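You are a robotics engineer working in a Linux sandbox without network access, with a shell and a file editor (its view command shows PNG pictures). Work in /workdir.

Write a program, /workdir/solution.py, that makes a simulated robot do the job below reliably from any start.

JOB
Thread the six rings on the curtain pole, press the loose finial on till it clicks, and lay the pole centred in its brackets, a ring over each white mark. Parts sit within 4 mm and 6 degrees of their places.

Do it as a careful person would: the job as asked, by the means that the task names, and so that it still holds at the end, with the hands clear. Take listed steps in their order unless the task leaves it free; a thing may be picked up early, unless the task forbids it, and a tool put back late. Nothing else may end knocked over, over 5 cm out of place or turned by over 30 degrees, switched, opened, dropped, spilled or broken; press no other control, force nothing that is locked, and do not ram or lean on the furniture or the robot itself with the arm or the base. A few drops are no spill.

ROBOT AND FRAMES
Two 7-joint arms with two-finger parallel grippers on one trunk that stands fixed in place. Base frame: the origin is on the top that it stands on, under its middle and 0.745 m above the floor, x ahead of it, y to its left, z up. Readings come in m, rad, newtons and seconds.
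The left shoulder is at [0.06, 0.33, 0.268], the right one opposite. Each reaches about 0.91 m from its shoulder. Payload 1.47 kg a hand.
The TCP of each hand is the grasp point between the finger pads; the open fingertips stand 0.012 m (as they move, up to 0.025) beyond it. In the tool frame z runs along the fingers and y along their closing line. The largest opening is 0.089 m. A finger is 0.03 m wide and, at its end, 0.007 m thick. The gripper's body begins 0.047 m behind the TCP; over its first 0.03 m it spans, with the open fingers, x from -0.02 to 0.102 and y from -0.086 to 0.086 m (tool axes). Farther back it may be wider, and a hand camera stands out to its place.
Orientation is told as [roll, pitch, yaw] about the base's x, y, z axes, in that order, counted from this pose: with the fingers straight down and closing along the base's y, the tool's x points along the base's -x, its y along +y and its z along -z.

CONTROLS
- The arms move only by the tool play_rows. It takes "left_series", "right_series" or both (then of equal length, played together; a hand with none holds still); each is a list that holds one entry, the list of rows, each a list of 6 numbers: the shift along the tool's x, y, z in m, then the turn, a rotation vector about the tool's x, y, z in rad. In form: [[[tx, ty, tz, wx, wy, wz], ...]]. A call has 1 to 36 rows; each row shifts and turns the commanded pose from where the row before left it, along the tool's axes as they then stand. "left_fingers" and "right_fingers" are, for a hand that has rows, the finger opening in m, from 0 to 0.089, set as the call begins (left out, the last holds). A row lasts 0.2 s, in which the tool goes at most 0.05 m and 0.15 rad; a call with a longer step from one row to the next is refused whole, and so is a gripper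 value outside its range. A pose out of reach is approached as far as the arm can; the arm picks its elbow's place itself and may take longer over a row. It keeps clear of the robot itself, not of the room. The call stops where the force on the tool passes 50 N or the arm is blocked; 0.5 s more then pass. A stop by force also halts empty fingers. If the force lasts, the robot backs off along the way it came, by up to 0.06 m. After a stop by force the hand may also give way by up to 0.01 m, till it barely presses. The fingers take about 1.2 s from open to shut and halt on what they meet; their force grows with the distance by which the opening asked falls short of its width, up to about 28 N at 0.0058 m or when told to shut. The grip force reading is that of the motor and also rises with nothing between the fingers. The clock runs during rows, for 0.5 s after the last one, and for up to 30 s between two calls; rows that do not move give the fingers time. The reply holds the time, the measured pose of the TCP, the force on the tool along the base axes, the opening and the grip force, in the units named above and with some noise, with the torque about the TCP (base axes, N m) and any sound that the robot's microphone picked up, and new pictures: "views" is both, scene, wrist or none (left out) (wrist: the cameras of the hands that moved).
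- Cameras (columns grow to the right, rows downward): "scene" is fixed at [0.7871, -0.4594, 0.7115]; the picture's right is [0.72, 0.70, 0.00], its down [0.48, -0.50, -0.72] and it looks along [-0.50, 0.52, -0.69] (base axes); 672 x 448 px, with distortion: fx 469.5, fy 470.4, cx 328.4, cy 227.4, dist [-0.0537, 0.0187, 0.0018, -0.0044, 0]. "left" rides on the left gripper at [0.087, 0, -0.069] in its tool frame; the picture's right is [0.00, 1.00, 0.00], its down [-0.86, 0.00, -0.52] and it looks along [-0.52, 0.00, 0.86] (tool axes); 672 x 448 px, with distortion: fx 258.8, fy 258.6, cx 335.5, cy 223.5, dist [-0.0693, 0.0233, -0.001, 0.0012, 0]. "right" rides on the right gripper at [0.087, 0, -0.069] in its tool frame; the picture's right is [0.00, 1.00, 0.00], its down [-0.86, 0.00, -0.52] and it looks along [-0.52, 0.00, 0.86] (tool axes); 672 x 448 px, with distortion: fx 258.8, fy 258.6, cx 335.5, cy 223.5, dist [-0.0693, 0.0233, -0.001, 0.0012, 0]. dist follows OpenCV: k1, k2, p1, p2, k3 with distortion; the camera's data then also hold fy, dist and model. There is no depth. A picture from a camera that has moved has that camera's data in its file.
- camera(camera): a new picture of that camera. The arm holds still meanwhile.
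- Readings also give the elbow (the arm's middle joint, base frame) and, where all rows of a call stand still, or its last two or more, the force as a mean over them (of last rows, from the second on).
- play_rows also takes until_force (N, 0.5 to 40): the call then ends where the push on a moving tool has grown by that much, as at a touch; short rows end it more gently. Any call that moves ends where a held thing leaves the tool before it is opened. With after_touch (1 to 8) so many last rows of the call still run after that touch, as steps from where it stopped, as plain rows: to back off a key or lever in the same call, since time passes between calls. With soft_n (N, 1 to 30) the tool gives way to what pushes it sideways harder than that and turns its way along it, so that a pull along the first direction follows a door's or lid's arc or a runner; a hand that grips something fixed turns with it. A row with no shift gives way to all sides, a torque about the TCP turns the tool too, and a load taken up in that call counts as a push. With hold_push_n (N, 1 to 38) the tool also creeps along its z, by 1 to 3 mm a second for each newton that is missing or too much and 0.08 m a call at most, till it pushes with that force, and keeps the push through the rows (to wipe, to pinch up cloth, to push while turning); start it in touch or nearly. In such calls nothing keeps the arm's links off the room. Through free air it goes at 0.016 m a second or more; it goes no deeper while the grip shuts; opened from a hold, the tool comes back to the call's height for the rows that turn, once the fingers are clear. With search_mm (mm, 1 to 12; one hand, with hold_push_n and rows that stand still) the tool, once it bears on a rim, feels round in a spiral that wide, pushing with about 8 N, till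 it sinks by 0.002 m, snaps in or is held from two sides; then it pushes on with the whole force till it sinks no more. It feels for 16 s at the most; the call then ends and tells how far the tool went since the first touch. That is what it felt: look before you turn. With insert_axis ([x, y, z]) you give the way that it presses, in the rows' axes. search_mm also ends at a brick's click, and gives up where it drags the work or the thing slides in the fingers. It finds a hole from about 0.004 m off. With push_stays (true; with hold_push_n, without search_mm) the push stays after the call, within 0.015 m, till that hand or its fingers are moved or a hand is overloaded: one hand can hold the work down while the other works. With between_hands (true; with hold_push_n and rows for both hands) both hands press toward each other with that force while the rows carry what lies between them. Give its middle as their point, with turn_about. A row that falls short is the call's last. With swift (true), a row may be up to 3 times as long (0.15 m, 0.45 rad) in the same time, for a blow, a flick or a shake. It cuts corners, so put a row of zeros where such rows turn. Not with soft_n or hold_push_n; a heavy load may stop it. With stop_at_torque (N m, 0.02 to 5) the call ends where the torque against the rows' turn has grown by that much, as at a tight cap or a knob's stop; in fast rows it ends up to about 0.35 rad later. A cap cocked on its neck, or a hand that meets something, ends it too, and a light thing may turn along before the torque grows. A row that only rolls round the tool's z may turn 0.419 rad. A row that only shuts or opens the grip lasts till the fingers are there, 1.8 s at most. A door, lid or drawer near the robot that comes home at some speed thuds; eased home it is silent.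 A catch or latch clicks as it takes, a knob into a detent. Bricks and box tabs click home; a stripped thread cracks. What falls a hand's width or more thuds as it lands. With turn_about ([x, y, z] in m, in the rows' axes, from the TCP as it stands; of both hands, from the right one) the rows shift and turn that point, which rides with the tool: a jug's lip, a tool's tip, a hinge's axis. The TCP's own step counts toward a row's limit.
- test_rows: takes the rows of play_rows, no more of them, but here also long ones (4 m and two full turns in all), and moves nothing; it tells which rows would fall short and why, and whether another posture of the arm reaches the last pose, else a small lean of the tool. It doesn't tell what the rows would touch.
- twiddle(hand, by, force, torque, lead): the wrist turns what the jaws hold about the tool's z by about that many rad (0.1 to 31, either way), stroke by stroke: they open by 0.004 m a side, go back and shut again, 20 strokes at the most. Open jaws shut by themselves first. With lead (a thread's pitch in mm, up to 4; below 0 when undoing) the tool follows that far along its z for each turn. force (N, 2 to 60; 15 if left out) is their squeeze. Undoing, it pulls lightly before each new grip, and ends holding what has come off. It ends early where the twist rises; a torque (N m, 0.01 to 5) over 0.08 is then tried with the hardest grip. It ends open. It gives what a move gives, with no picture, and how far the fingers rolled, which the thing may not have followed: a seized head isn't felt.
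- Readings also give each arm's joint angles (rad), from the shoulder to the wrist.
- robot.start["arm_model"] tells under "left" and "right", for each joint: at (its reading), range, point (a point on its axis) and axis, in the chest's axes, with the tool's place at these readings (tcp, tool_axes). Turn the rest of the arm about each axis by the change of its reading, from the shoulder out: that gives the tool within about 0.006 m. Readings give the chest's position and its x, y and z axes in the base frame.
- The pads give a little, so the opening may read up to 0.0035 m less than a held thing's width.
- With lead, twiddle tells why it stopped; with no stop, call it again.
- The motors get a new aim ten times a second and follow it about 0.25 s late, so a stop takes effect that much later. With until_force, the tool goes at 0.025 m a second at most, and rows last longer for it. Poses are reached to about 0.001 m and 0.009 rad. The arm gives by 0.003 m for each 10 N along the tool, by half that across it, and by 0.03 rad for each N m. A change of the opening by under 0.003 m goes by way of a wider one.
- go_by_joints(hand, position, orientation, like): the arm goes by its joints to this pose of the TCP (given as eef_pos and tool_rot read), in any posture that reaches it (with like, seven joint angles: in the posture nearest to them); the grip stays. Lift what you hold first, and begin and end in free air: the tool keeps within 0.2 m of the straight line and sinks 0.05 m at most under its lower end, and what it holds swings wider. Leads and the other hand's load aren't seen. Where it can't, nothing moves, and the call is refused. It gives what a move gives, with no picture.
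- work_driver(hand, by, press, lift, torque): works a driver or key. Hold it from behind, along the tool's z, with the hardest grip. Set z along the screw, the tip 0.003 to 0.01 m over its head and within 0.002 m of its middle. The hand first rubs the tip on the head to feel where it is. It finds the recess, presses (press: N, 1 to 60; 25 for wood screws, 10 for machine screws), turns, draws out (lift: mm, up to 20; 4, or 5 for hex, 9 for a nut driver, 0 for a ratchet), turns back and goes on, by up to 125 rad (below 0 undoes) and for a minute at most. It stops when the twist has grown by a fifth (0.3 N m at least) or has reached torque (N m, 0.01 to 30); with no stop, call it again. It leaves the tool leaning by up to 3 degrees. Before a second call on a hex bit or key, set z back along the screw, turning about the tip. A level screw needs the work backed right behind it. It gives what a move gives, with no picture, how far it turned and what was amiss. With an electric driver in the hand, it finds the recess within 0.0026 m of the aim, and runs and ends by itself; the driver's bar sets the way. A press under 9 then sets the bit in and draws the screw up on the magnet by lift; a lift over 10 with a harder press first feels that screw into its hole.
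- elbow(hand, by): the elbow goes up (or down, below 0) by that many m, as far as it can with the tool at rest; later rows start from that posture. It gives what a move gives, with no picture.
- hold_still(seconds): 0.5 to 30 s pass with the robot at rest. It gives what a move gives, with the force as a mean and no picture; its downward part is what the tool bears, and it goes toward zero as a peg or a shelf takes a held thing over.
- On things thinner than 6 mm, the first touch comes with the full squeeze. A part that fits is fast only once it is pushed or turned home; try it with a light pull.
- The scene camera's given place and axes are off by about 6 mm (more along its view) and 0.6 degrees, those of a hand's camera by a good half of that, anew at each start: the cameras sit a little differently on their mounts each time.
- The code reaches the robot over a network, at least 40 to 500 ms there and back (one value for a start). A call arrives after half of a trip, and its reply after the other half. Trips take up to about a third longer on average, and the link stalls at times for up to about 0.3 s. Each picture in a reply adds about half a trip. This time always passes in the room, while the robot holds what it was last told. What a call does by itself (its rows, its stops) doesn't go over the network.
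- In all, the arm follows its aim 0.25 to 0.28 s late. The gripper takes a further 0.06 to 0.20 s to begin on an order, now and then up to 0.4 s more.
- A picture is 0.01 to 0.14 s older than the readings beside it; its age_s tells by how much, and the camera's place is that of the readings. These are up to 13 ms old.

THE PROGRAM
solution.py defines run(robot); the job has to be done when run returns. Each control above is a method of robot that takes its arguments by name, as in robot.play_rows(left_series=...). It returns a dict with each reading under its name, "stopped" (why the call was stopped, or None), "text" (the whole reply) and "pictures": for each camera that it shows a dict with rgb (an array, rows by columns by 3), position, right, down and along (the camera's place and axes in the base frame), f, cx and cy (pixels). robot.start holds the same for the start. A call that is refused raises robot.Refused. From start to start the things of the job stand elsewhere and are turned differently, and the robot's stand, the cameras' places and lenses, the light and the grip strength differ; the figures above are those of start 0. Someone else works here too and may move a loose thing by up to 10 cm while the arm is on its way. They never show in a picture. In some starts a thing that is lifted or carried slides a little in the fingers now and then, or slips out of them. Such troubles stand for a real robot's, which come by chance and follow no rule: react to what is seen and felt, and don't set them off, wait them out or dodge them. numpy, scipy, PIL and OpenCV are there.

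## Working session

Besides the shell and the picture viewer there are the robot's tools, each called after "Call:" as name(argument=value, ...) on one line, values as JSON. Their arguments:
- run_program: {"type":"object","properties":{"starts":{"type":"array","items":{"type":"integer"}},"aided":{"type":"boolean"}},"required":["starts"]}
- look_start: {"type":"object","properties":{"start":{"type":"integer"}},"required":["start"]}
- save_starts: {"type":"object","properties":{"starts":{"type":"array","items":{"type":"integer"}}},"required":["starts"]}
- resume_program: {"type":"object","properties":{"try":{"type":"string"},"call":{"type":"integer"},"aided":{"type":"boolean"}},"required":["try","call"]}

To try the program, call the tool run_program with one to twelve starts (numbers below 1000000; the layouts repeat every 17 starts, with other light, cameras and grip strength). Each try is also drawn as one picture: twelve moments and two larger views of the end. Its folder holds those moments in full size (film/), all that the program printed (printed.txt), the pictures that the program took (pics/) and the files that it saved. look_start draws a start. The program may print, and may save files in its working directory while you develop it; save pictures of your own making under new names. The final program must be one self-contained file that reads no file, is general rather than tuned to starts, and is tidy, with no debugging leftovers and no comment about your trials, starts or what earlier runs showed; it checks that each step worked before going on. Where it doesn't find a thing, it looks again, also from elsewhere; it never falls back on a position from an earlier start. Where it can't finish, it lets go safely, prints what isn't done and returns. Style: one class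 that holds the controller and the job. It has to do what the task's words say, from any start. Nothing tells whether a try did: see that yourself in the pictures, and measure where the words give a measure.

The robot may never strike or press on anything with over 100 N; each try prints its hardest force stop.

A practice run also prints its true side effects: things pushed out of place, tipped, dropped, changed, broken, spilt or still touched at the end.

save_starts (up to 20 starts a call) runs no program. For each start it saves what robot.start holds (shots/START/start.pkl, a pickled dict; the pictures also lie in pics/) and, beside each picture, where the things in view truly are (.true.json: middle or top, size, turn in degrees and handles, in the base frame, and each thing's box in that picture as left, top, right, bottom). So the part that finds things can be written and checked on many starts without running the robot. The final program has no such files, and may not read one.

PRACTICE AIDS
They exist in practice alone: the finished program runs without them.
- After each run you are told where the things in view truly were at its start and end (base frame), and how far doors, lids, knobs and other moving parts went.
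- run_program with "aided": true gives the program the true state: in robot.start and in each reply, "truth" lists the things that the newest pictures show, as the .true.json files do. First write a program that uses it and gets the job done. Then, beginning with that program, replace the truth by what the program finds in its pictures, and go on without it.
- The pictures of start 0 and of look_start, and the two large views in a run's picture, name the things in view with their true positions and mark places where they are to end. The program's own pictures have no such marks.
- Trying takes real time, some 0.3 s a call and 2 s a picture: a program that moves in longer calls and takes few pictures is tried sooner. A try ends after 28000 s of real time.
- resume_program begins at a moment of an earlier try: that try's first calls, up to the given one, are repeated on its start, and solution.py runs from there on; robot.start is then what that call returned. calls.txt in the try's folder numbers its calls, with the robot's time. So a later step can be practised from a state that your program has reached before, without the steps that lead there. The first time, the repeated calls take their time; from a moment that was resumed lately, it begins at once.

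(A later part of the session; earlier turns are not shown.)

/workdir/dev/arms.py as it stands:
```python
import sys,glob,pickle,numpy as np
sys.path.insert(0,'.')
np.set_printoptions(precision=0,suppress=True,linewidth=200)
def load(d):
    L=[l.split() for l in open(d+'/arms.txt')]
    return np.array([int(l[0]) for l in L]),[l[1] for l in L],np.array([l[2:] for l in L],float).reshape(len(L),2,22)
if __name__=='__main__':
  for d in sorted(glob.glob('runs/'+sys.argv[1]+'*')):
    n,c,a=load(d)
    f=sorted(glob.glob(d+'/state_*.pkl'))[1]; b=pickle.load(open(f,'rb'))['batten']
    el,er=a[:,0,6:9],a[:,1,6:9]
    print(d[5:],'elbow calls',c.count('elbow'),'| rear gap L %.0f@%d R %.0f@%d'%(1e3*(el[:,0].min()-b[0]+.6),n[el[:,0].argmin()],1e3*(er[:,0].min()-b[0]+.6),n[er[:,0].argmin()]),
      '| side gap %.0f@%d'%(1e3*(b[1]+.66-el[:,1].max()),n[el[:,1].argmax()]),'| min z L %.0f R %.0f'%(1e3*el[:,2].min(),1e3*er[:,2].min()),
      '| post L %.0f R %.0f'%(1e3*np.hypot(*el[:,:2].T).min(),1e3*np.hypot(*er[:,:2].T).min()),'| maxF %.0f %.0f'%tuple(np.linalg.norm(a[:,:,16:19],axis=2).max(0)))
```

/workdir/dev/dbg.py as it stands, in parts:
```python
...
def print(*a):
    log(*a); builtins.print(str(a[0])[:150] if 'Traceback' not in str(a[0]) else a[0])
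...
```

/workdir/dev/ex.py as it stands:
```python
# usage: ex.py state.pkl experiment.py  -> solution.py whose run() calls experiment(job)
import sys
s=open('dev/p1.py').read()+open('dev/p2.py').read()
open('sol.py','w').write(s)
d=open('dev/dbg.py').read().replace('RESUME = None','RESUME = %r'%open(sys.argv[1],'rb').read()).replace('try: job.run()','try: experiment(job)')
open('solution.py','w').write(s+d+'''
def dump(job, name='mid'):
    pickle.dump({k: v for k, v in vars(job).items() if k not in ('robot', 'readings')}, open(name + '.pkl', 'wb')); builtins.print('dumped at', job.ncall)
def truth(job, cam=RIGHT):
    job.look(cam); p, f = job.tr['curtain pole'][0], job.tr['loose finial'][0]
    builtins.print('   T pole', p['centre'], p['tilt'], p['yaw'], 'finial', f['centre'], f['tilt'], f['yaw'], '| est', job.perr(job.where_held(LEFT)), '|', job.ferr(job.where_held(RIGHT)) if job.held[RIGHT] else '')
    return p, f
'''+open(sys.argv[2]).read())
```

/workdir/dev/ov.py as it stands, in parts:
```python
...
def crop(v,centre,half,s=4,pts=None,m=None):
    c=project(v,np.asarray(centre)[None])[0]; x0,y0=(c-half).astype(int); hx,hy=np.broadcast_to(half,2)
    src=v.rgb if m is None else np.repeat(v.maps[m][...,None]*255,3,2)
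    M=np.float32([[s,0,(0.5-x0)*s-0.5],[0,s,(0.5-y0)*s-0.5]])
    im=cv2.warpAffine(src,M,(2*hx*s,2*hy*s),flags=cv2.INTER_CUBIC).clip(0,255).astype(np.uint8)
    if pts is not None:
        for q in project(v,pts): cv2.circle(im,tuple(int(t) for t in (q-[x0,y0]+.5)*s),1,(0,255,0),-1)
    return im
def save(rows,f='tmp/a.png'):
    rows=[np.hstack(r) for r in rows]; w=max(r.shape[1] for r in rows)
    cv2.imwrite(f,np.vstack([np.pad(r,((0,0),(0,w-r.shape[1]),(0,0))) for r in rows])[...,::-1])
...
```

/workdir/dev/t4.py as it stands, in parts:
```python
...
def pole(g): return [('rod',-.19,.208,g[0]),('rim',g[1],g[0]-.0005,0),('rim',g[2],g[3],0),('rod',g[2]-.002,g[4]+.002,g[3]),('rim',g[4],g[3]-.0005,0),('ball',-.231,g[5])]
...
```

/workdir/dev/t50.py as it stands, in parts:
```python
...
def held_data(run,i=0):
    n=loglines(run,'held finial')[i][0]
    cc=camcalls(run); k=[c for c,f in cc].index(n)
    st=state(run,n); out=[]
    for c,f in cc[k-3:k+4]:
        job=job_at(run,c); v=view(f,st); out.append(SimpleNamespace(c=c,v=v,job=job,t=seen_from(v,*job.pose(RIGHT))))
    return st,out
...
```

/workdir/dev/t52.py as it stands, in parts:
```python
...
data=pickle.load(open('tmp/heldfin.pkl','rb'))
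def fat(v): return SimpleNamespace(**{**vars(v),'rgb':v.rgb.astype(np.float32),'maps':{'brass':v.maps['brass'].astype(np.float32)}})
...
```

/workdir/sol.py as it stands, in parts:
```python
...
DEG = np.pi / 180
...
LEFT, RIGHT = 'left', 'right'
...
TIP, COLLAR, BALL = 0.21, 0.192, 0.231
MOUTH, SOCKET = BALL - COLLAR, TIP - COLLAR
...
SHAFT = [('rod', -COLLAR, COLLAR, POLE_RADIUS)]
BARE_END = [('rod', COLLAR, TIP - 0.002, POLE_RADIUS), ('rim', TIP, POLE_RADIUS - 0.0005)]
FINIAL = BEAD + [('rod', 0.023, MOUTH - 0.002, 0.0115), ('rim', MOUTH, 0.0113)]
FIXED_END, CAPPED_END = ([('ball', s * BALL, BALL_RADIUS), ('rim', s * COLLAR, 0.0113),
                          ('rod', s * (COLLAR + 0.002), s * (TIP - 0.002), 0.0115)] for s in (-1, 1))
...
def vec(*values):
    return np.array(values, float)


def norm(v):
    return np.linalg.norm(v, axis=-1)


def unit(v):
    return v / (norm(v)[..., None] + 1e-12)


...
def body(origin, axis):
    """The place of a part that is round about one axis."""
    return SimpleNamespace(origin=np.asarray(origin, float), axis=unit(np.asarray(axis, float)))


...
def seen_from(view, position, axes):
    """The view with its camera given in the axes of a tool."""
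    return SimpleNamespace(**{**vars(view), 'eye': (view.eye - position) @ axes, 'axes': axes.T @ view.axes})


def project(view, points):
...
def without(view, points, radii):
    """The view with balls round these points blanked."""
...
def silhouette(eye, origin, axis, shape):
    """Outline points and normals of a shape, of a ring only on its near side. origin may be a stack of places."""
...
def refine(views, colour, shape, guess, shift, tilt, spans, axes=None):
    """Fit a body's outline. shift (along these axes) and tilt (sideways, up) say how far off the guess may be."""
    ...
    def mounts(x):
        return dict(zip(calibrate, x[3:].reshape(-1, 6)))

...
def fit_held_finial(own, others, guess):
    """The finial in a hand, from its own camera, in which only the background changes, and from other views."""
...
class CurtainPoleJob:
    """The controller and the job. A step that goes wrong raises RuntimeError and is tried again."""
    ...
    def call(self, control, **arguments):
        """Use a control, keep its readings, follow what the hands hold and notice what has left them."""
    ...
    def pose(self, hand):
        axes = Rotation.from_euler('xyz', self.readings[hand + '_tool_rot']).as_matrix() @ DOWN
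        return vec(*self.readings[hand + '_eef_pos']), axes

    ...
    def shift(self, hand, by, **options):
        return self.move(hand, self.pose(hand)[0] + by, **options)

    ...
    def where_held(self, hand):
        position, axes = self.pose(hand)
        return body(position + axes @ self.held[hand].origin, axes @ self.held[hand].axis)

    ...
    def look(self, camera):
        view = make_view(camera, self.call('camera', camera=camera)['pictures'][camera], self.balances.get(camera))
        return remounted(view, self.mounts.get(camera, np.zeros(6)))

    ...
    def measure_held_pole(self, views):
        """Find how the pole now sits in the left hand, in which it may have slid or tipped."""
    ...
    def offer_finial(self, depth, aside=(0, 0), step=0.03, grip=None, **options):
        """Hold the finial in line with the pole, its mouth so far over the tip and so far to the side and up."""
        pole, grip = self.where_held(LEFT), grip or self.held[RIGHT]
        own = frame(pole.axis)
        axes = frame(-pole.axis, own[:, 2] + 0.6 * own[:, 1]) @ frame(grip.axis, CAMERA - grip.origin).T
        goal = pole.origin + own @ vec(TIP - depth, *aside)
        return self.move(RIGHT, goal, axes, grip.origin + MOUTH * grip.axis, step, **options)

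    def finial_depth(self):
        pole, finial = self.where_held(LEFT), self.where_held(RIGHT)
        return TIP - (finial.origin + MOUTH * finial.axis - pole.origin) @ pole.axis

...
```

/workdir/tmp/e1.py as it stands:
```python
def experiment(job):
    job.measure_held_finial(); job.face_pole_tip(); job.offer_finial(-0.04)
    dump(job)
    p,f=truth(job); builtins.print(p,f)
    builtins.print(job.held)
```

Call:
resume_program(try="038_start111", call=123, aided=true)

```text
start 111: the program ran to its end; ended at 219 s after 33 calls; force stops 0; side effects: cp pole is still touched; cp finial is still touched; picture: runs/040_start111/film.png
truly, at the start (base frame, m): curtain pole middle [0.481, -0.209, 0.037], turned 180.0 degrees; curtain ring middle [0.5, 0.14, 0.034], turned 0.0 degrees; curtain ring middle [0.458, 0.14, 0.034], turned 0.0 degrees; curtain ring middle [0.416, 0.14, 0.034], turned 0.0 degrees; curtain ring middle [0.374, 0.14, 0.034], turned 0.0 degrees; curtain ring middle [0.332, 0.14, 0.034], turned 0.0 degrees; curtain ring middle [0.29, 0.14, 0.034], turned 0.0 degrees; loose finial middle [0.451, -0.478, 0.037], turned 176.0 degrees; curtain batten middle [0.345, -0.19, 0.049], turned 90.0 degrees; blue work board middle [0.395, -0.19, 0.018], turned 90.0 degrees
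truly, at the end (base frame, m): curtain pole middle [0.416, 0.038, 0.151], turned 180.0 degrees; curtain ring middle [0.417, 0.057, 0.147], turned 90.0 degrees; curtain ring middle [0.417, 0.015, 0.147], turned 90.0 degrees; curtain ring middle [0.417, -0.027, 0.147], turned 90.0 degrees; curtain ring middle [0.417, -0.069, 0.147], turned 90.0 degrees; curtain ring middle [0.417, -0.111, 0.147], turned 90.0 degrees; curtain ring middle [0.417, -0.153, 0.147], turned 90.0 degrees; loose finial middle [0.418, -0.258, 0.15], turned 177.0 degrees; curtain batten middle [0.345, -0.19, 0.049], turned 90.0 degrees; blue work board middle [0.395, -0.19, 0.018], turned 90.0 degrees
dumped at 155
   T pole [0.416, 0.038, 0.151] 90 180.0 finial [0.418, -0.258, 0.15] 92 176.0 | est err [ 1.6 -0.4  3. ] tilt 91.1/90 yaw -90.1/180.0 | err [ 0.1 -0.5 -0.8] tilt 91.3/92
{'name': 'curtain pole', 'centre': [0.416, 0.038, 0.151], 'size': [0.034, 0.034, 0.458], 'yaw': 180.0, 'tilt': 90, 'foot_top_z': [0.128, 0.174]} {'name': 'loose finial', 'centre': [0.418, -0.258, 0.15], 'size': [0.034, 0.034, 0.056], 'yaw': 176.0, 'tilt': 92, 'foot_top_z': [0.128, 0.172]}
{'left': namespace(origin=array([-0.1, -0. , -0. ]), axis=array([-1. ,  0. , -0.3]), width=0.0155), 'right': namespace(origin=array([-0., -0.,  0.]), axis=array([0., 0., 1.]), width=0.0327)}
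```

```bash
cd /workdir && cat > dev/t53.py <<'EOF'
import sys,re; sys.path.insert(0,'dev')
from t50 import *
def tip_data(run,i=0):
    st,D=held_data(run,i); job=D[6].job
    V=[D[4].v]
    job.held[RIGHT].origin,job.held[RIGHT].axis=(lambda f:(f.origin,f.axis))(fit_held_finial([D[0].t,D[2].t],[D[1].t,D[3].t],st['held'][RIGHT]))
    for d in D[5:7]:
        d.job.held=job.held; f=d.job.where_held(RIGHT)
        V.append(without(d.v,f.origin+vec(0,.02,.033)[:,None]*f.axis,(.018,.015,.015)))
    return job,V,D
if __name__=='__main__':
    run=sys.argv[1]; job,V,D=tip_data(run); pole=job.measure_held_pole(V)
    print(pole.origin*1e3,pole.axis*57.3,(pole.origin+TIP*pole.axis)*1e3, {k:v*1e3 for k,v in job.mounts.items()})
    sh=SHAFT+FIXED_END+BARE_END
    for vs in ([1,2],[0],[0,1],[0,2]):
        p,s=refine([V[k] for k in vs],'brass',sh,pole,.005,.05,(6,3,2,2)); print(vs,p.origin*1e3,p.axis*57.3,(p.origin+TIP*p.axis)*1e3,s)
    save([[crop(v,pole.origin+a*pole.axis,np.array([80,110]),3,silhouette(v.eye,pole.origin,pole.axis,sh)[0]) for v,a in zip(V,(.0,.15,.15))]])
EOF
python3 dev/t53.py 038_start111
```

```text
[417.  19. 153.] [ -0. -57.  -1.] [ 417. -191.  150.] {'left': array([ 1., -2.,  8., -7.,  3.,  0.]), 'right': array([ 2., -1.,  2., -3.,  7., -1.])}
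[1, 2] [415.  19. 158.] [  0. -57.  -2.] [ 417. -191.  150.] 0.22613065326633167
[0] [414.  19. 152.] [ -1. -57.  -1.] [ 412. -191.  149.] 0.7846153846153846
[0, 1] [412.  28. 149.] [ -0. -57.  -1.] [ 411. -182.  146.] 0.3452830188679245
[0, 2] [417.  12. 155.] [ -0. -57.   0.] [ 417. -198.  155.] 0.3435114503816794
```

View /workdir/tmp/a.png

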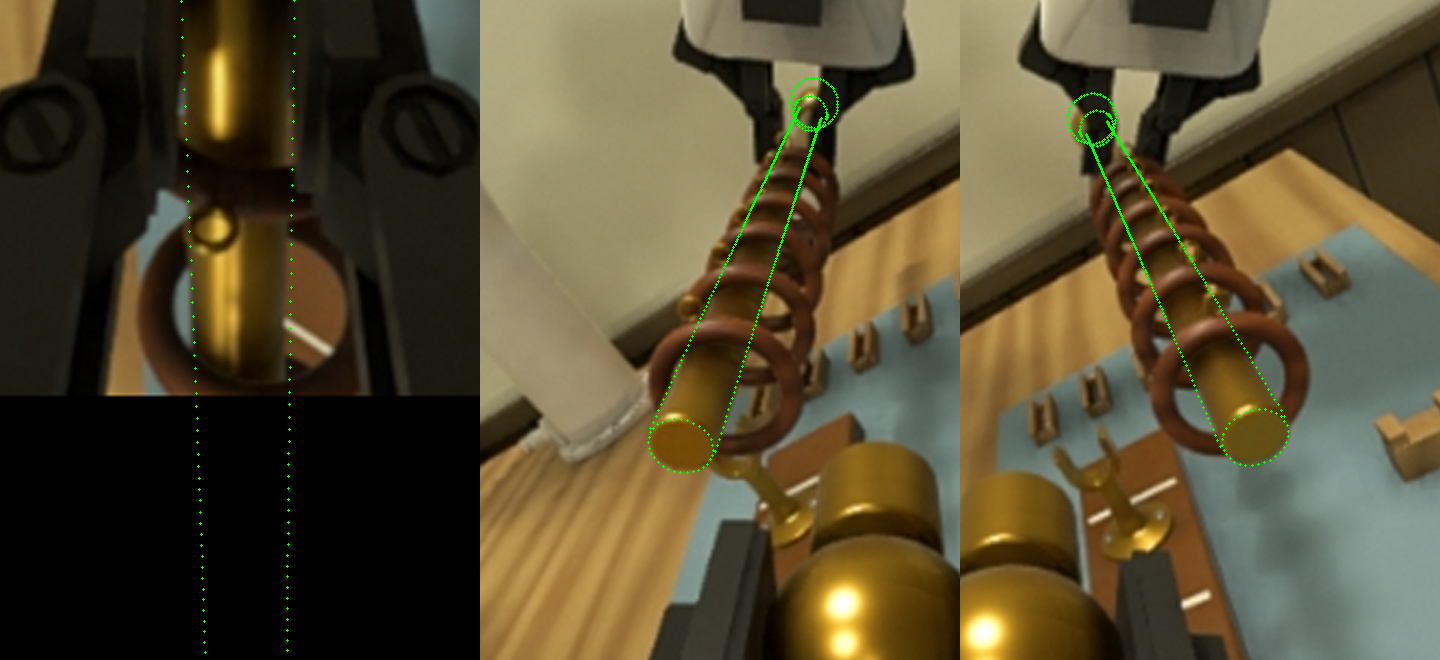

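```bash
cd /workdir && cp runs/040_start111/mid.pkl tmp/mid111.pkl && cat > tmp/e2.py <<'EOF'
def ownfit(job):
    v=seen_from(job.look(RIGHT),*job.pose(RIGHT)); g=job.held[RIGHT]
    f,s=refine([v],'brass',FINIAL,g,0.001,0.1,(6,4,3,2,2)); builtins.print('   own',(f.origin-g.origin)*1e3,(f.axis-g.axis)*57.3,'%.2f'%s)
def experiment(job):
    ownfit(job)
    job.offer_finial(-0.005,(0,0),0.01,exact=True); ownfit(job); truth(job)
    job.offer_finial(SOCKET+0.002,(0,0),0.001,touch=2); builtins.print(job.finial_depth()*1e3,job.clicked); ownfit(job); truth(job)
EOF
python3 dev/ex.py tmp/mid111.pkl tmp/e2.py; tail -3 runs/040_start111/calls.txt
```

```text
154 216.9 s camera
155 218.7 s play_rows
156 218.8 s camera
```

Call:
resume_program(try="040_start111", call=155, aided=true)

```text
start 111: the program ran to its end; ended at 219 s after 1 calls; force stops 0; side effects: cp pole is still touched; picture: runs/041_start111/film.png
truly, at the start (base frame, m): curtain pole middle [0.481, -0.209, 0.037], turned 180.0 degrees; curtain ring middle [0.5, 0.14, 0.034], turned 0.0 degrees; curtain ring middle [0.458, 0.14, 0.034], turned 0.0 degrees; curtain ring middle [0.416, 0.14, 0.034], turned 0.0 degrees; curtain ring middle [0.374, 0.14, 0.034], turned 0.0 degrees; curtain ring middle [0.332, 0.14, 0.034], turned 0.0 degrees; curtain ring middle [0.29, 0.14, 0.034], turned 0.0 degrees; loose finial middle [0.451, -0.478, 0.037], turned 176.0 degrees; curtain batten middle [0.345, -0.19, 0.049], turned 90.0 degrees; blue work board middle [0.395, -0.19, 0.018], turned 90.0 degrees
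truly, at the end (base frame, m): curtain pole middle [0.412, 0.038, 0.145], turned 171.0 degrees; curtain ring middle [0.414, 0.057, 0.143], turned 88.0 degrees; curtain ring middle [0.412, 0.015, 0.14], turned 88.0 degrees; curtain ring middle [0.41, -0.027, 0.138], turned 88.0 degrees; curtain ring middle [0.408, -0.069, 0.135], turned 88.0 degrees; curtain ring middle [0.407, -0.111, 0.133], turned 88.0 degrees; curtain ring middle [0.405, -0.153, 0.131], turned 88.0 degrees; loose finial middle [0.464, -0.23, 0.024], turned -121.0 degrees; curtain batten middle [0.345, -0.19, 0.049], turned 90.0 degrees; blue work board middle [0.395, -0.19, 0.018], turned 90.0 degrees
Traceback (most recent call last):
  File "solution.py", line 1367, in look
    v = CurtainPoleJob.look(self, camera); v.n = self.ncall
  File "solution.py", line 728, in look
    view = make_view(camera, self.call('camera', camera=camera)['pictures'][camera], self.balances.get(camera))
                             ~~~~~~~~~^^^^^^^^^^^^^^^^^^^^^^^^^
  File "solution.py", line 1355, in call
    try: r = CurtainPoleJob.call(self, control, **a)
             ~~~~~~~~~~~~~~~~~~~^^^^^^^^^^^^^^^^^^^^
  File "solution.py", line 583, in call
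    raise RuntimeError(f'the {hand} hand lost what it held')
RuntimeError: the right hand lost what it held
```

```bash
cd /workdir && python3 dev/ex.py runs/035_start51/state_122.pkl tmp/e1.py
```

```text
(no output)
```

Call:
resume_program(try="035_start51", call=122, aided=true)

```text
start 51: the program ran to its end; ended at 267 s after 33 calls; force stops 0; side effects: cp pole is still touched; cp finial is still touched; picture: runs/042_start51/film.png
truly, at the start (base frame, m): curtain pole middle [0.431, -0.109, 0.037], turned 180.0 degrees; curtain ring middle [0.45, 0.24, 0.034], turned 0.0 degrees; curtain ring middle [0.408, 0.24, 0.034], turned 0.0 degrees; curtain ring middle [0.366, 0.24, 0.034], turned 0.0 degrees; curtain ring middle [0.324, 0.24, 0.034], turned 0.0 degrees; curtain ring middle [0.282, 0.24, 0.034], turned 0.0 degrees; curtain ring middle [0.24, 0.24, 0.034], turned 0.0 degrees; loose finial middle [0.21, -0.149, 0.037], turned 146.0 degrees; blue work board middle [0.345, -0.09, 0.018], turned 90.0 degrees; curtain batten middle [0.295, -0.09, 0.049], turned 90.0 degrees
truly, at the end (base frame, m): curtain pole middle [0.364, 0.138, 0.148], turned 180.0 degrees; curtain ring middle [0.364, 0.154, 0.144], turned 90.0 degrees; curtain ring middle [0.364, 0.112, 0.144], turned 90.0 degrees; curtain ring middle [0.364, 0.07, 0.144], turned 90.0 degrees; curtain ring middle [0.364, 0.028, 0.144], turned 90.0 degrees; curtain ring middle [0.364, -0.014, 0.144], turned 90.0 degrees; curtain ring middle [0.364, -0.056, 0.144], turned 89.0 degrees; loose finial middle [0.361, -0.16, 0.149], turned 179.0 degrees; curtain batten middle [0.295, -0.09, 0.049], turned 90.0 degrees; blue work board middle [0.345, -0.09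, 0.018], turned 90.0 degrees
dumped at 154
   T pole [0.364, 0.138, 0.148] 90 180.0 finial [0.361, -0.16, 0.149] 86 179.0 | est err [ 0.6 -0.3  1.7] tilt 90.5/90 yaw -90.7/180.0 | err [-0.1  0.9 -1.6] tilt 90.6/86
{'name': 'curtain pole', 'centre': [0.364, 0.138, 0.148], 'size': [0.034, 0.034, 0.458], 'yaw': 180.0, 'tilt': 90, 'foot_top_z': [0.125, 0.171]} {'name': 'loose finial', 'centre': [0.361, -0.16, 0.149], 'size': [0.034, 0.034, 0.056], 'yaw': 179.0, 'tilt': 86, 'foot_top_z': [0.125, 0.173]}
{'left': namespace(origin=array([-0.1, -0. , -0. ]), axis=array([-1. ,  0. , -0.2]), width=0.0157), 'right': namespace(origin=array([-0.,  0.,  0.]), axis=array([ 0.2, -0. ,  1. ]), width=0.0325)}
```

```bash
cd /workdir && cp runs/042_start51/mid.pkl tmp/mid51.pkl && cat > dev/t54.py <<'EOF'
import sys,re; sys.path.insert(0,'dev')
from t52 import *
rows=[]
sel=[d for d in data if d.i==0 and d.g.axis[2]>.97 and d.tilt<33]
for d in [sel[k] for k in (3,4,9,20)]:
    V=[fat(v) for v in d.views]; g=body(d.true-0.011*d.g.axis,d.g.axis)
    print(d.run,(g.origin-d.g.origin)*1e3)
    r=[]
    for k in (0,1,2,5):
        v=V[k]; h,s=(np.array([45,70]),4) if v.camera==RIGHT else (np.array([45,35]),8)
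        if v.camera==LEFT: h=np.array([35,35])
        r.append(crop(v,g.origin+(0.011 if v.camera==RIGHT else 0.022)*g.axis,h,s,silhouette(v.eye,g.origin,g.axis,FINIAL)[0]))
    rows.append(r)
save(rows[:2])
save(rows[2:],'tmp/b.png')
EOF
python3 dev/t54.py
```

```text
033_start49 [ 0.4 -0.1 -0.1]
033_start50 [ 0.  -0.4  0.7]
033_start58 [-0.8  0.4  0.9]
034_start68 [-0.   0.2  0.3]
```

View /workdir/tmp/a.png

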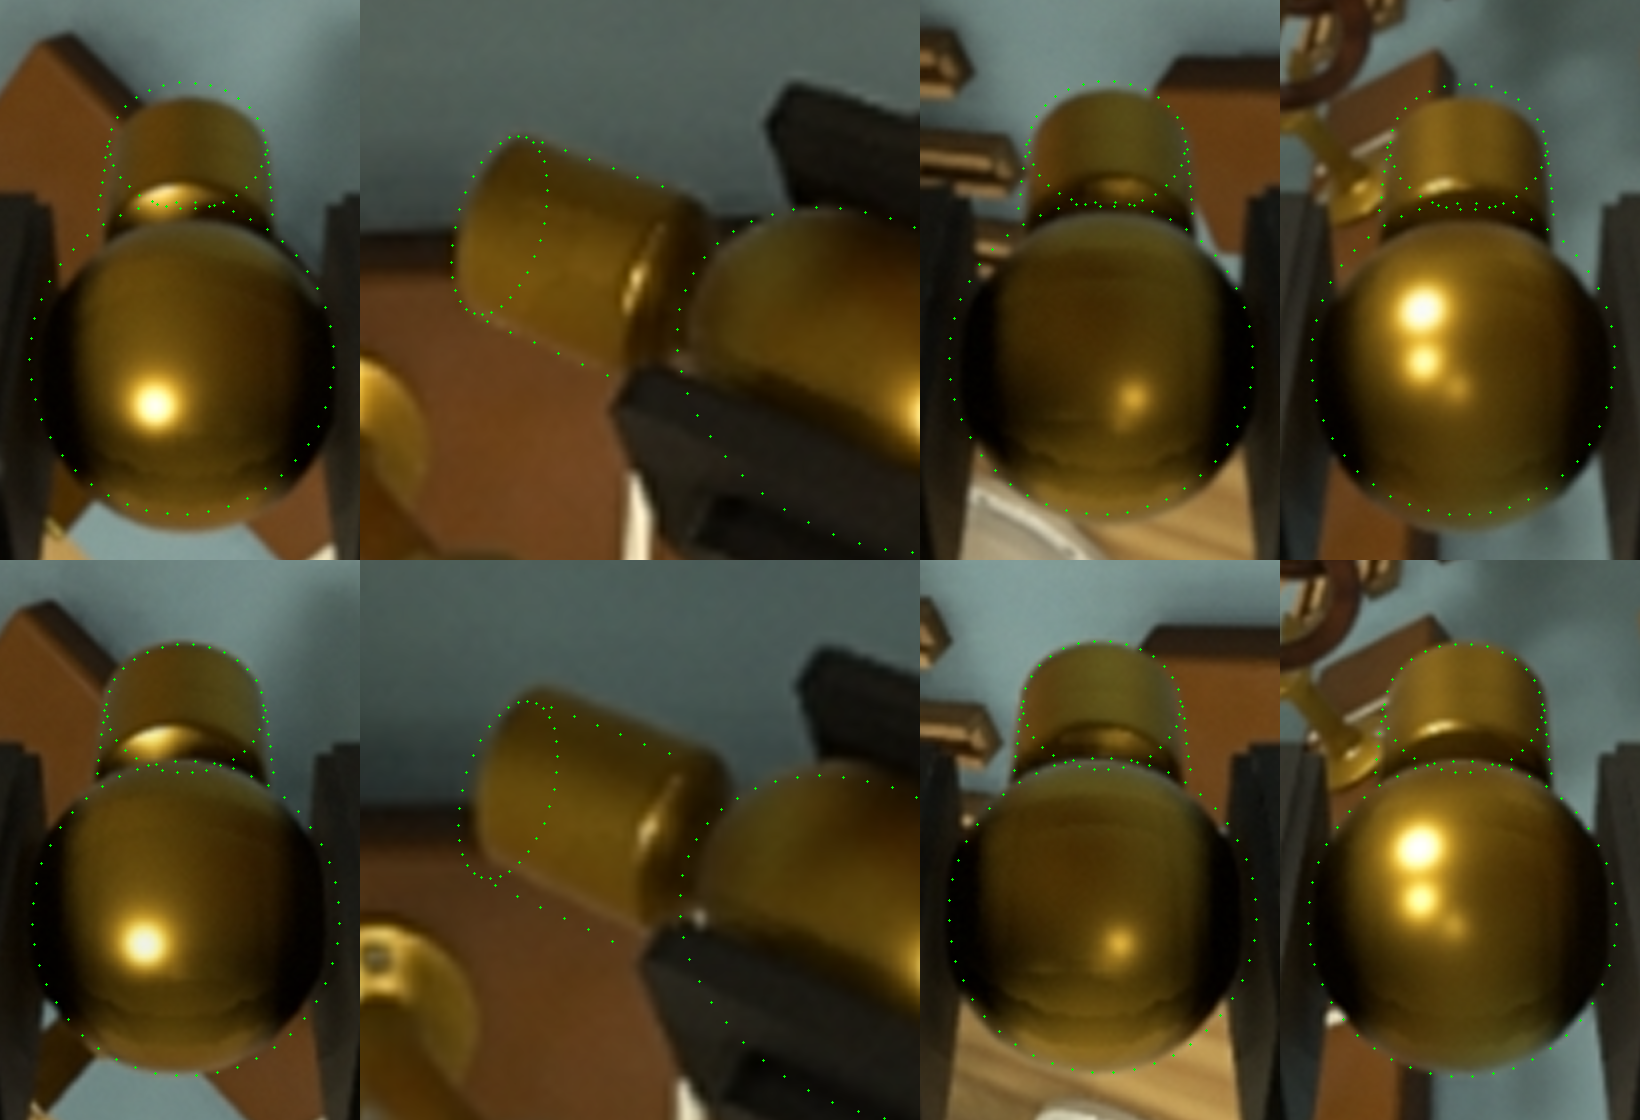

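```bash
cd /workdir && cat > dev/t55.py <<'EOF'
import sys,re; sys.path.insert(0,'dev')
from t52 import *
np.set_printoptions(precision=2)
for d in data[:6]:
    V=[fat(v) for v in d.views]
    print(d.run,[ (V[k].eye*1e3, Rotation.from_matrix(V[0].axes.T@V[k].axes).as_rotvec()*1e3) for k in (0,2,5,6)])
    for k in (0,2,5,6):
        f,s=refine([V[k]],'brass',FINIAL,d.old,0.002,0.1,(6,4,3,2,2)); print('    ',project(V[k],f.origin[None])[0],project(V[k],(f.origin+MOUTH*f.axis)[None])[0],f.origin*1e3,f.axis*57.3,'%.2f'%s)
EOF
python3 dev/t55.py
```

```text
033_start46 [(array([ 82.77,   2.65, -64.3 ]), array([0., 0., 0.])), (array([ 83.22,   2.16, -64.45]), array([-2.35, -1.27, -1.08])), (array([ 82.64,   2.67, -64.38]), array([-1.95, -0.14, -1.49])), (array([ 82.71,   2.7 , -64.72]), array([-1.43,  1.39, -1.05]))]
     [329.59 302.82] [334.82 245.37] [-2.79 -0.3  10.67] [ 2.19  2.71 57.19] 0.54
     [331.61 302.74] [331.88 246.15] [-2.34 -0.03 10.21] [ 1.04 -1.   57.28] 0.58
     [333.26 300.83] [333.61 245.51] [-2.56  1.3  11.07] [ 0.38 -0.6  57.3 ] 0.61
     [331.94 301.95] [332.99 245.53] [-1.99  0.96  9.75] [ 0.83 -0.19 57.29] 0.67
033_start47 [(array([ 85.29,  -1.04, -64.85]), array([-0.,  0., -0.])), (array([ 85.05,  -0.11, -64.39]), array([-1.18,  1.5 ,  1.58])), (array([ 85.11,  -0.51, -64.85]), array([1.29, 0.18, 1.94])), (array([ 85.53,  -0.53, -64.46]), array([ 1.22, -1.56,  2.21]))]
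     [332.9  306.59] [335.44 242.97] [-1.93 -1.83 10.7 ] [ 8.76  1.81 56.6 ] 0.64
     [335.04 306.95] [334.64 243.2 ] [-2.02  0.11 10.66] [ 8.51 -0.05 56.66] 0.55
     [334.75 304.02] [335.61 243.15] [-1.95 -0.57 12.18] [ 6.94  0.86 56.87] 0.60
     [334.44 305.73] [335.91 243.94] [ 0.11 -0.92 10.18] [ 6.19  1.2  56.95] 0.64
033_start48 [(array([ 83.43,   1.87, -64.51]), array([-0., -0.,  0.])), (array([ 84.44,   1.82, -64.43]), array([ 0.49,  1.31, -0.26])), (array([ 84.11,   1.92, -64.32]), array([1.5 , 1.41, 0.77])), (array([ 84.11,   1.71, -64.22]), array([1.05, 2.47, 0.3 ]))]
     [335.29 303.4 ] [335.76 246.31] [-3.81  0.65 13.35] [ 3.49  0.08 57.19] 0.53
     [334.92 304.29] [332.57 248.62] [-3.31  0.6  13.46] [ 1.97 -2.27 57.22] 0.58
     [338.85 303.28] [337.6  245.13] [-1.31  2.36 12.21] [ 3.79 -0.58 57.17] 0.04
     [334.78 307.42] [334.39 248.  ] [-2.15  0.55 10.73] [ 3.79 -0.58 57.17] 0.00
033_start49 [(array([ 89.39,   2.3 , -71.9 ]), array([ 0.,  0., -0.])), (array([ 90.15,   2.29, -71.49]), array([ 0.53,  0.51, -0.64])), (array([ 89.56,   1.84, -72.1 ]), array([ 0.86, -0.97,  0.2 ])), (array([ 90.05,   1.57, -71.76]), array([ 0.45, -0.13, -0.16]))]
     [331.13 303.41] [332.59 249.01] [-3.46  0.35 10.31] [ 3.15  0.27 57.21] 0.54
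     [332.14 303.61] [331.1 250.9] [-2.58  0.89 10.58] [ 1.19 -1.7  57.26] 0.57
     [331.96 301.77] [332.47 249.51] [-2.8   0.14 10.81] [ 1.32 -0.45 57.28] 0.64
     [331.3  302.61] [332.57 250.31] [-1.34 -0.29  9.7 ] [ 0.51  0.1  57.3 ] 0.75
033_start50 [(array([ 86.95,  -1.3 , -70.65]), array([ 0.,  0., -0.])), (array([ 86.82,  -1.24, -70.64]), array([-2.46, -1.25,  0.3 ])), (array([ 86.83,  -0.37, -70.32]), array([-1.04, -0.7 ,  1.36])), (array([ 86.69,  -0.5 , -70.16]), array([-0.81,  1.11,  0.8 ]))]
     [329.91 295.4 ] [334.41 242.61] [-0.54 -2.27 12.27] [ 2.6   3.19 57.15] 0.54
     [332.16 295.72] [330.37 243.18] [-0.69 -1.34 11.7 ] [ 1.89 -1.75 57.24] 0.55
     [332.47 294.3 ] [333.53 242.66] [ 0.2  -0.3  12.28] [ 1.24  0.77 57.28] 0.67
     [332.04 294.79] [333.77 243.27] [ 0.91 -0.4  11.37] [ 0.53  1.3  57.28] 0.71
033_start51 [(array([ 81.94,   1.12, -65.31]), array([ 0.,  0., -0.])), (array([ 82.67,   1.56, -65.31]), array([ 0.39, -1.75, -1.22])), (array([ 82.48,   1.14, -65.31]), array([-0.27, -0.95, -1.06])), (array([ 82.36,   0.75, -65.21]), array([-0.36, -1.01, -1.16]))]
     [335.11 296.46] [334.81 229.96] [-1.7   0.97 12.38] [13.95 -0.35 55.57] 0.60
     [333.42 297.9 ] [333.91 229.51] [-1.77  0.54 12.36] [16.02 -0.1  55.01] 0.61
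     [334.78 296.08] [335.71 230.13] [-1.62  0.78 12.98] [13.83  0.48 55.6 ] 0.59
     [333.99 297.51] [334.82 230.5 ] [-0.28  0.05 10.91] [13.29  0.26 55.74] 0.60
```

```bash
cd /workdir && sed -n 150,152p runs/042_start51/arms.txt 2>/dev/null | cut -c1-200; tail -2 runs/042_start51/arms.txt | cut -c1-400; cat > tmp/e3.py <<'EOF'
def st(job,tag):
    r=job.readings; L=job.pose(LEFT)[0]
    builtins.print(tag,'depth %.1f'%(CurtainPoleJob.finial_depth(job)*1e3),job.clicked,'F',r['right_ft_force'],r['left_ft_force'],'L',(L-job.L0)*1e3,'w %.1f'%(r['right_width']*1e3))
def lean(job,dx,dy):
    g=job.held[RIGHT]; m=g.origin+MOUTH*g.axis; g.axis=unit(g.axis+vec(dx,dy,0)*DEG); g.origin=m-MOUTH*g.axis
def experiment(job):
    job.L0=job.pose(LEFT)[0]; lean(job,3,0)
    job.offer_finial(-0.005,(0,0),0.01,exact=True)
    job.offer_finial(SOCKET+0.002,(0,0),0.001,touch=2); st(job,'first'); truth(job)
    R=job.pose(RIGHT)[1]; d=(-job.pole.axis)@R
    for k in range(8):
        if job.clicked: break
        job.call('play_rows',right_series=[[[*(d*0.001).tolist(),0,0,0]]*3+[[0.0]*6]*3]); st(job,'push'); truth(job)
EOF
python3 dev/ex.py tmp/mid51.pkl tmp/e3.py
```

```text
154 play_rows 0.3728 0.1851 0.1599 -0.6400 0.2010 -1.7240 0.1631 0.2737 0.5421 0.5900 0.2270 -0.1730 1.9830 0.0350 1.6020 1.8800 -0.4000 -0.3000 -2.1000 0.0700 -0.0200 0.0600 0.3625 -0.1799 0.1518 -1.1870 0.9510 -2.7320 0.1520 -0.3336 0.5506 0.1750 0.1410 -0.4360 2.5760 1.1890 1.5660 -2.1690 0.0000 -0.1000 0.3000 -0.0100 -0.0100 -0.0100
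155 camera 0.3728 0.1851 0.1599 -0.6400 0.2010 -1.7240 0.1631 0.2737 0.5421 0.5900 0.2270 -0.1730 1.9830 0.0350 1.6020 1.8800 -0.4000 -0.3000 -2.1000 0.0700 -0.0200 0.0600 0.3625 -0.1799 0.1518 -1.1870 0.9510 -2.7320 0.1520 -0.3336 0.5506 0.1750 0.1410 -0.4360 2.5760 1.1890 1.5660 -2.1690 0.0000 -0.1000 0.3000 -0.0100 -0.0100 -0.0100
```

Call:
resume_program(try="042_start51", call=154, aided=true)

```text
start 51: the program ran to its end; ended at 292 s after 16 calls; force stops 0; side effects: cp pole is still touched; cp finial is still touched; picture: runs/043_start51/film.png
truly, at the start (base frame, m): curtain pole middle [0.431, -0.109, 0.037], turned 180.0 degrees; curtain ring middle [0.45, 0.24, 0.034], turned 0.0 degrees; curtain ring middle [0.408, 0.24, 0.034], turned 0.0 degrees; curtain ring middle [0.366, 0.24, 0.034], turned 0.0 degrees; curtain ring middle [0.324, 0.24, 0.034], turned 0.0 degrees; curtain ring middle [0.282, 0.24, 0.034], turned 0.0 degrees; curtain ring middle [0.24, 0.24, 0.034], turned 0.0 degrees; loose finial middle [0.21, -0.149, 0.037], turned 146.0 degrees; blue work board middle [0.345, -0.09, 0.018], turned 90.0 degrees; curtain batten middle [0.295, -0.09, 0.049], turned 90.0 degrees
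truly, at the end (base frame, m): curtain pole middle [0.364, 0.142, 0.148], turned -178.0 degrees; curtain ring middle [0.365, 0.158, 0.144], turned 91.0 degrees; curtain ring middle [0.365, 0.116, 0.144], turned 91.0 degrees; curtain ring middle [0.365, 0.074, 0.145], turned 90.0 degrees; curtain ring middle [0.366, 0.032, 0.146], turned 90.0 degrees; curtain ring middle [0.366, -0.01, 0.146], turned 90.0 degrees; curtain ring middle [0.366, -0.052, 0.147], turned 90.0 degrees; loose finial middle [0.366, -0.096, 0.152], turned 180.0 degrees; blue work board middle [0.345, -0.09, 0.018], turned 90.0 degrees; curtain batten middle [0.295, -0.09, 0.049], turned 90.0 degrees
first depth 10.3 False F [-0.3, -1.4, -0.6] [-0.2, 1.0, -1.0] L [ 0.1  0.6 -0.5] w 32.8
   T pole [0.364, 0.139, 0.147] 90 180.0 finial [0.364, -0.109, 0.15] 83 -180.0 | est err [ 0.7 -0.7  2.4] tilt 90.4/90 yaw -90.6/180.0 | err [-1.1  0.6 -2.3] tilt 90.3/83
push depth 10.5 False F [-0.5, -4.2, -0.1] [0.0, 3.1, -1.1] L [ 0.   2.4 -0.7] w 32.8
   T pole [0.364, 0.14, 0.147] 90 180.0 finial [0.364, -0.106, 0.15] 83 -180.0 | est err [0.6 0.1 2.1] tilt 90.5/90 yaw -90.6/180.0 | err [-1.  -0.4 -2.9] tilt 90.2/83
push depth 12.0 False F [0.3, -4.6, -1.8] [0.6, 4.5, -2.1] L [ 0.5  2.9 -0.6] w 32.8
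   T pole [0.364, 0.141, 0.147] 90 -180.0 finial [0.365, -0.105, 0.151] 83 -180.0 | est err [ 1.3 -0.5  2.4] tilt 90.2/90 yaw -90.4/-180.0 | err [-0.9  0.5 -3.2] tilt 90.6/83
push depth 13.1 False F [0.0, -7.3, -1.6] [0.4, 7.1, -1.4] L [ 0.4  4.1 -1. ] w 32.8
   T pole [0.364, 0.142, 0.147] 90 -179.0 finial [0.366, -0.103, 0.15] 84 -180.0 | est err [ 1.2 -0.3  1.9] tilt 90.4/90 yaw -90.3/-179.0 | err [-1.5  0.8 -2.3] tilt 90.6/84
push depth 14.5 False F [-0.1, -9.2, -1.0] [0.4, 10.1, -0.5] L [ 0.1  4.9 -1.2] w 32.8
   T pole [0.364, 0.143, 0.147] 90 -179.0 finial [0.365, -0.1, 0.151] 84 180.0 | est err [ 0.9 -0.5  1.7] tilt 90.4/90 yaw -90.3/-179.0 | err [-1.   0.  -3.7] tilt 90.6/84
push depth 18.8 True F [-1.5, -8.3, -1.6] [0.4, 8.2, -1.2] L [ 0.2  4.5 -1. ] w 32.8
   T pole [0.364, 0.142, 0.148] 89 -178.0 finial [0.366, -0.096, 0.152] 89 180.0 | est err [0.9 0.1 1. ] tilt 90.3/89 yaw -90.5/-178.0 | err [-2.1 -0.1 -4.1] tilt 90.6/89
```

```bash
cd /workdir && cat > tmp/e4.py <<'EOF'
def st(job,tag):
    r=job.readings; L=job.pose(LEFT)[0]
    builtins.print(tag,'%.1f'%(CurtainPoleJob.finial_depth(job)*1e3),job.clicked,'F',r['right_ft_force'],'L',(L-job.L0)*1e3,'w %.1f'%(r['right_width']*1e3))
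def lean(job,dx,dy):
    g=job.held[RIGHT]; m=g.origin+MOUTH*g.axis; g.axis=unit(g.axis+vec(dx,dy,0)*DEG); g.origin=m-MOUTH*g.axis
def experiment(job):
    job.L0=job.pose(LEFT)[0]; lean(job,*LEAN)
    job.offer_finial(-0.005,ASIDE,0.01,exact=True)
    job.offer_finial(SOCKET+0.002,ASIDE,0.001,touch=2); st(job,'first'); truth(job)
    R=job.pose(RIGHT)[1]; d=(-job.pole.axis)@R
    for k in range(9):
        if job.clicked or norm(vec(*job.readings['right_ft_force']))>22: break
        job.call('play_rows',right_series=[[[*(d*0.001).tolist(),0,0,0]]*3+[[0.0]*6]*3]); st(job,'push')
    truth(job)
EOF
(cat tmp/e4.py; echo "LEAN=(8,0); ASIDE=(0,0)") > tmp/e.py; python3 dev/ex.py tmp/mid51.pkl tmp/e.py
```

```text
(no output)
```

Call:
resume_program(try="042_start51", call=154, aided=true)

```text
start 51: the program ran to its end; ended at 293 s after 14 calls; force stops 0; side effects: cp pole is still touched; cp finial is still touched; picture: runs/044_start51/film.png
truly, at the start (base frame, m): curtain pole middle [0.431, -0.109, 0.037], turned 180.0 degrees; curtain ring middle [0.45, 0.24, 0.034], turned 0.0 degrees; curtain ring middle [0.408, 0.24, 0.034], turned 0.0 degrees; curtain ring middle [0.366, 0.24, 0.034], turned 0.0 degrees; curtain ring middle [0.324, 0.24, 0.034], turned 0.0 degrees; curtain ring middle [0.282, 0.24, 0.034], turned 0.0 degrees; curtain ring middle [0.24, 0.24, 0.034], turned 0.0 degrees; loose finial middle [0.21, -0.149, 0.037], turned 146.0 degrees; blue work board middle [0.345, -0.09, 0.018], turned 90.0 degrees; curtain batten middle [0.295, -0.09, 0.049], turned 90.0 degrees
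truly, at the end (base frame, m): curtain pole middle [0.365, 0.144, 0.148], turned -177.0 degrees; curtain ring middle [0.365, 0.16, 0.144], turned 91.0 degrees; curtain ring middle [0.366, 0.118, 0.145], turned 91.0 degrees; curtain ring middle [0.367, 0.076, 0.146], turned 91.0 degrees; curtain ring middle [0.368, 0.034, 0.147], turned 91.0 degrees; curtain ring middle [0.368, -0.008, 0.148], turned 91.0 degrees; curtain ring middle [0.369, -0.051, 0.149], turned 91.0 degrees; loose finial middle [0.369, -0.095, 0.154], turned -179.0 degrees; blue work board middle [0.345, -0.09, 0.018], turned 90.0 degrees; curtain batten middle [0.295, -0.09, 0.049], turned 90.0 degrees
first 7.9 False F [-0.2, -0.7, -0.8] L [ 0.3  1.2 -0.8] w 32.8
   T pole [0.364, 0.139, 0.147] 90 -180.0 finial [0.366, -0.11, 0.153] 79 -179.0 | est err [ 0.9 -0.2  2.2] tilt 90.2/90 yaw -90.5/-180.0 | err [-3.1 -0.2 -5.3] tilt 90.2/79
push 7.8 False F [-1.1, -2.1, -0.5] L [ 0.2  3.1 -1. ] w 32.8
push 8.5 False F [-0.2, -5.7, -1.2] L [ 0.5  4.1 -0.6] w 32.8
push 9.4 False F [0.4, -8.4, -1.1] L [ 0.5  5.2 -0.9] w 32.8
push 10.0 False F [0.0, -10.5, -1.0] L [ 0.1  6.5 -1.2] w 32.8
push 11.1 False F [-0.7, -12.2, -1.5] L [ 0.1  7.2 -1.4] w 32.8
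push 12.0 False F [0.0, -13.8, -1.5] L [ 0.   7.7 -1.5] w 32.8
push 19.7 True F [0.2, -9.0, -0.6] L [ 0.   6.  -1.1] w 32.8
   T pole [0.365, 0.144, 0.148] 89 -177.0 finial [0.369, -0.095, 0.154] 88 -179.0 | est err [-0.2 -0.4  0.7] tilt 90.5/89 yaw -90.3/-177.0 | err [-2.4  1.3 -6.1] tilt 90.0/88
```

```bash
cd /workdir && (cat tmp/e4.py; echo "LEAN=(-4.6,10); ASIDE=(0,0)") > tmp/e.py; python3 dev/ex.py tmp/mid51.pkl tmp/e.py
```

```text
(no output)
```

Call:
resume_program(try="042_start51", call=154, aided=true)

```text
start 51: the program ran to its end; ended at 295 s after 14 calls; force stops 0; side effects: cp pole is still touched; cp finial is still touched; picture: runs/045_start51/film.png
truly, at the start (base frame, m): curtain pole middle [0.431, -0.109, 0.037], turned 180.0 degrees; curtain ring middle [0.45, 0.24, 0.034], turned 0.0 degrees; curtain ring middle [0.408, 0.24, 0.034], turned 0.0 degrees; curtain ring middle [0.366, 0.24, 0.034], turned 0.0 degrees; curtain ring middle [0.324, 0.24, 0.034], turned 0.0 degrees; curtain ring middle [0.282, 0.24, 0.034], turned 0.0 degrees; curtain ring middle [0.24, 0.24, 0.034], turned 0.0 degrees; loose finial middle [0.21, -0.149, 0.037], turned 146.0 degrees; blue work board middle [0.345, -0.09, 0.018], turned 90.0 degrees; curtain batten middle [0.295, -0.09, 0.049], turned 90.0 degrees
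truly, at the end (base frame, m): curtain pole middle [0.365, 0.145, 0.146], turned -180.0 degrees; curtain ring middle [0.365, 0.161, 0.142], turned 91.0 degrees; curtain ring middle [0.366, 0.119, 0.142], turned 91.0 degrees; curtain ring middle [0.366, 0.077, 0.142], turned 91.0 degrees; curtain ring middle [0.367, 0.035, 0.142], turned 91.0 degrees; curtain ring middle [0.368, -0.007, 0.142], turned 91.0 degrees; curtain ring middle [0.368, -0.049, 0.142], turned 91.0 degrees; loose finial middle [0.368, -0.094, 0.145], turned -179.0 degrees; blue work board middle [0.345, -0.09, 0.018], turned 90.0 degrees; curtain batten middle [0.295, -0.09, 0.049], turned 90.0 degrees
first 8.8 False F [0.1, -0.3, -0.6] L [-0.2  2.1 -0.9] w 32.8
   T pole [0.363, 0.14, 0.147] 90 180.0 finial [0.366, -0.108, 0.145] 94 -172.0 | est err [ 1.6 -0.3  2.2] tilt 90.1/90 yaw -90.4/180.0 | err [-4.7 -0.5  2.2] tilt 90.5/94
push 9.6 False F [0.0, -3.3, -0.3] L [-0.3  3.8 -1.1] w 32.8
push 10.8 False F [-0.7, -5.7, 0.2] L [-0.2  4.1 -1.2] w 32.8
push 11.0 False F [0.5, -7.9, -2.0] L [-0.1  6.  -1.2] w 32.8
push 12.0 False F [0.2, -9.8, -2.2] L [-0.4  7.  -1.4] w 32.8
push 13.5 False F [0.4, -11.6, -0.2] L [-0.2  7.6 -1.4] w 32.8
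push 18.7 False F [-0.4, -8.2, -1.2] L [-0.2  6.6 -1.5] w 32.8
push 20.3 True F [-1.6, -10.4, -0.2] L [ 0.1  7.4 -1.3] w 32.4
   T pole [0.365, 0.145, 0.146] 90 -180.0 finial [0.368, -0.094, 0.145] 90 -179.0 | est err [ 0.5 -0.   2.5] tilt 90.5/90 yaw -89.7/-180.0 | err [-5.7  2.3  2.7] tilt 90.1/90
```

```bash
cd /workdir && (cat tmp/e4.py; cat <<'EOF'
def experiment(job):
    job.L0=job.pose(LEFT)[0]; lean(job,-4.6,0); truth(job)
    for name,pts in (('side',[(x,0) for x in range(-4,5)]),('up',[(0,x) for x in range(-4,5)])):
        out=[]
        for a in pts:
            a=vec(*a)/1e3
            job.offer_finial(-0.004,a,0.01,exact=True)
            job.offer_finial(0.007,a,0.001,touch=2); out.append(CurtainPoleJob.finial_depth(job)*1e3)
            job.shift(RIGHT,(out[-1]/1e3+0.006)*job.pole.axis,step=0.003)
        builtins.print(name,np.array(out)); truth(job)
EOF
) > tmp/e.py; python3 dev/ex.py tmp/mid51.pkl tmp/e.py
```

```text
(no output)
```

Call:
resume_program(try="042_start51", call=154, aided=true)

```text
start 51: the program ran to its end; ended at 450 s after 104 calls; force stops 0; side effects: cp pole is still touched; cp finial is still touched; picture: runs/046_start51/film.png
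truly, at the start (base frame, m): curtain pole middle [0.431, -0.109, 0.037], turned 180.0 degrees; curtain ring middle [0.45, 0.24, 0.034], turned 0.0 degrees; curtain ring middle [0.408, 0.24, 0.034], turned 0.0 degrees; curtain ring middle [0.366, 0.24, 0.034], turned 0.0 degrees; curtain ring middle [0.324, 0.24, 0.034], turned 0.0 degrees; curtain ring middle [0.282, 0.24, 0.034], turned 0.0 degrees; curtain ring middle [0.24, 0.24, 0.034], turned 0.0 degrees; loose finial middle [0.21, -0.149, 0.037], turned 146.0 degrees; blue work board middle [0.345, -0.09, 0.018], turned 90.0 degrees; curtain batten middle [0.295, -0.09, 0.049], turned 90.0 degrees
truly, at the end (base frame, m): curtain pole middle [0.362, 0.152, 0.139], turned 178.0 degrees; curtain ring middle [0.363, 0.168, 0.135], turned 90.0 degrees; curtain ring middle [0.362, 0.126, 0.135], turned 90.0 degrees; curtain ring middle [0.362, 0.084, 0.134], turned 89.0 degrees; curtain ring middle [0.361, 0.042, 0.134], turned 89.0 degrees; curtain ring middle [0.361, -0.001, 0.133], turned 89.0 degrees; curtain ring middle [0.36, -0.043, 0.133], turned 89.0 degrees; loose finial middle [0.359, -0.111, 0.143], turned 179.0 degrees; curtain batten middle [0.295, -0.09, 0.049], turned 90.0 degrees; blue work board middle [0.345, -0.09, 0.018], turned 90.0 degrees
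   T pole [0.364, 0.138, 0.148] 90 180.0 finial [0.361, -0.16, 0.149] 86 179.0 | est err [ 0.5 -0.3  1.8] tilt 90.5/90 yaw -90.7/180.0 | err [0.7 0.8 0.2] tilt 86.8/86
side [0.9 0.8 0.9 7.7 7.2 9.3 0.7 0.7 0.7]
   T pole [0.362, 0.144, 0.142] 91 178.0 finial [0.364, -0.121, 0.141] 89 178.0 | est err [1.6 0.2 2.5] tilt 90.7/91 yaw -90.8/178.0 | err [0.5 0.7 0.6] tilt 90.5/89
up [0.9 6.2 6.8 6.3 7.8 1.1 7.  0.9 1.1]
   T pole [0.362, 0.152, 0.139] 91 178.0 finial [0.359, -0.111, 0.143] 89 179.0 | est err [ 1.  -0.8  2.5] tilt 90.7/91 yaw -90.8/178.0 | err [ 0.4 -0.   1.1] tilt 90.7/89
```

```bash
cd /workdir && python3 - <<'EOF'
import cv2,numpy as np
d='runs/037_start107/pics/'
names=['132_right','138_right','155_right','162_right','181_right','186_right','219_right','224_right']
import glob,os
fs=sorted(glob.glob(d+'*_right.png')); print([os.path.basename(f)[:3] for f in fs])
fs=[f for f in fs if int(os.path.basename(f)[:3])>=132]
ims=[cv2.resize(cv2.imread(f),(448,299)) for f in fs]
for im,f in zip(ims,fs): cv2.putText(im,os.path.basename(f),(5,15),0,.5,(0,255,255),1)
while len(ims)%4: ims.append(ims[0]*0)
cv2.imwrite('tmp/a.png',np.vstack([np.hstack(ims[k:k+4]) for k in range(0,len(ims),4)]))
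EOF
```

```text
['000', '006', '009', '015', '018', '022', '090', '093', '099', '101', '107', '109', '115', '118', '123', '128', '130', '132', '138', '150', '153', '155', '162', '181', '186', '214', '217', '219', '224', '235', '238', '240', '245']
```

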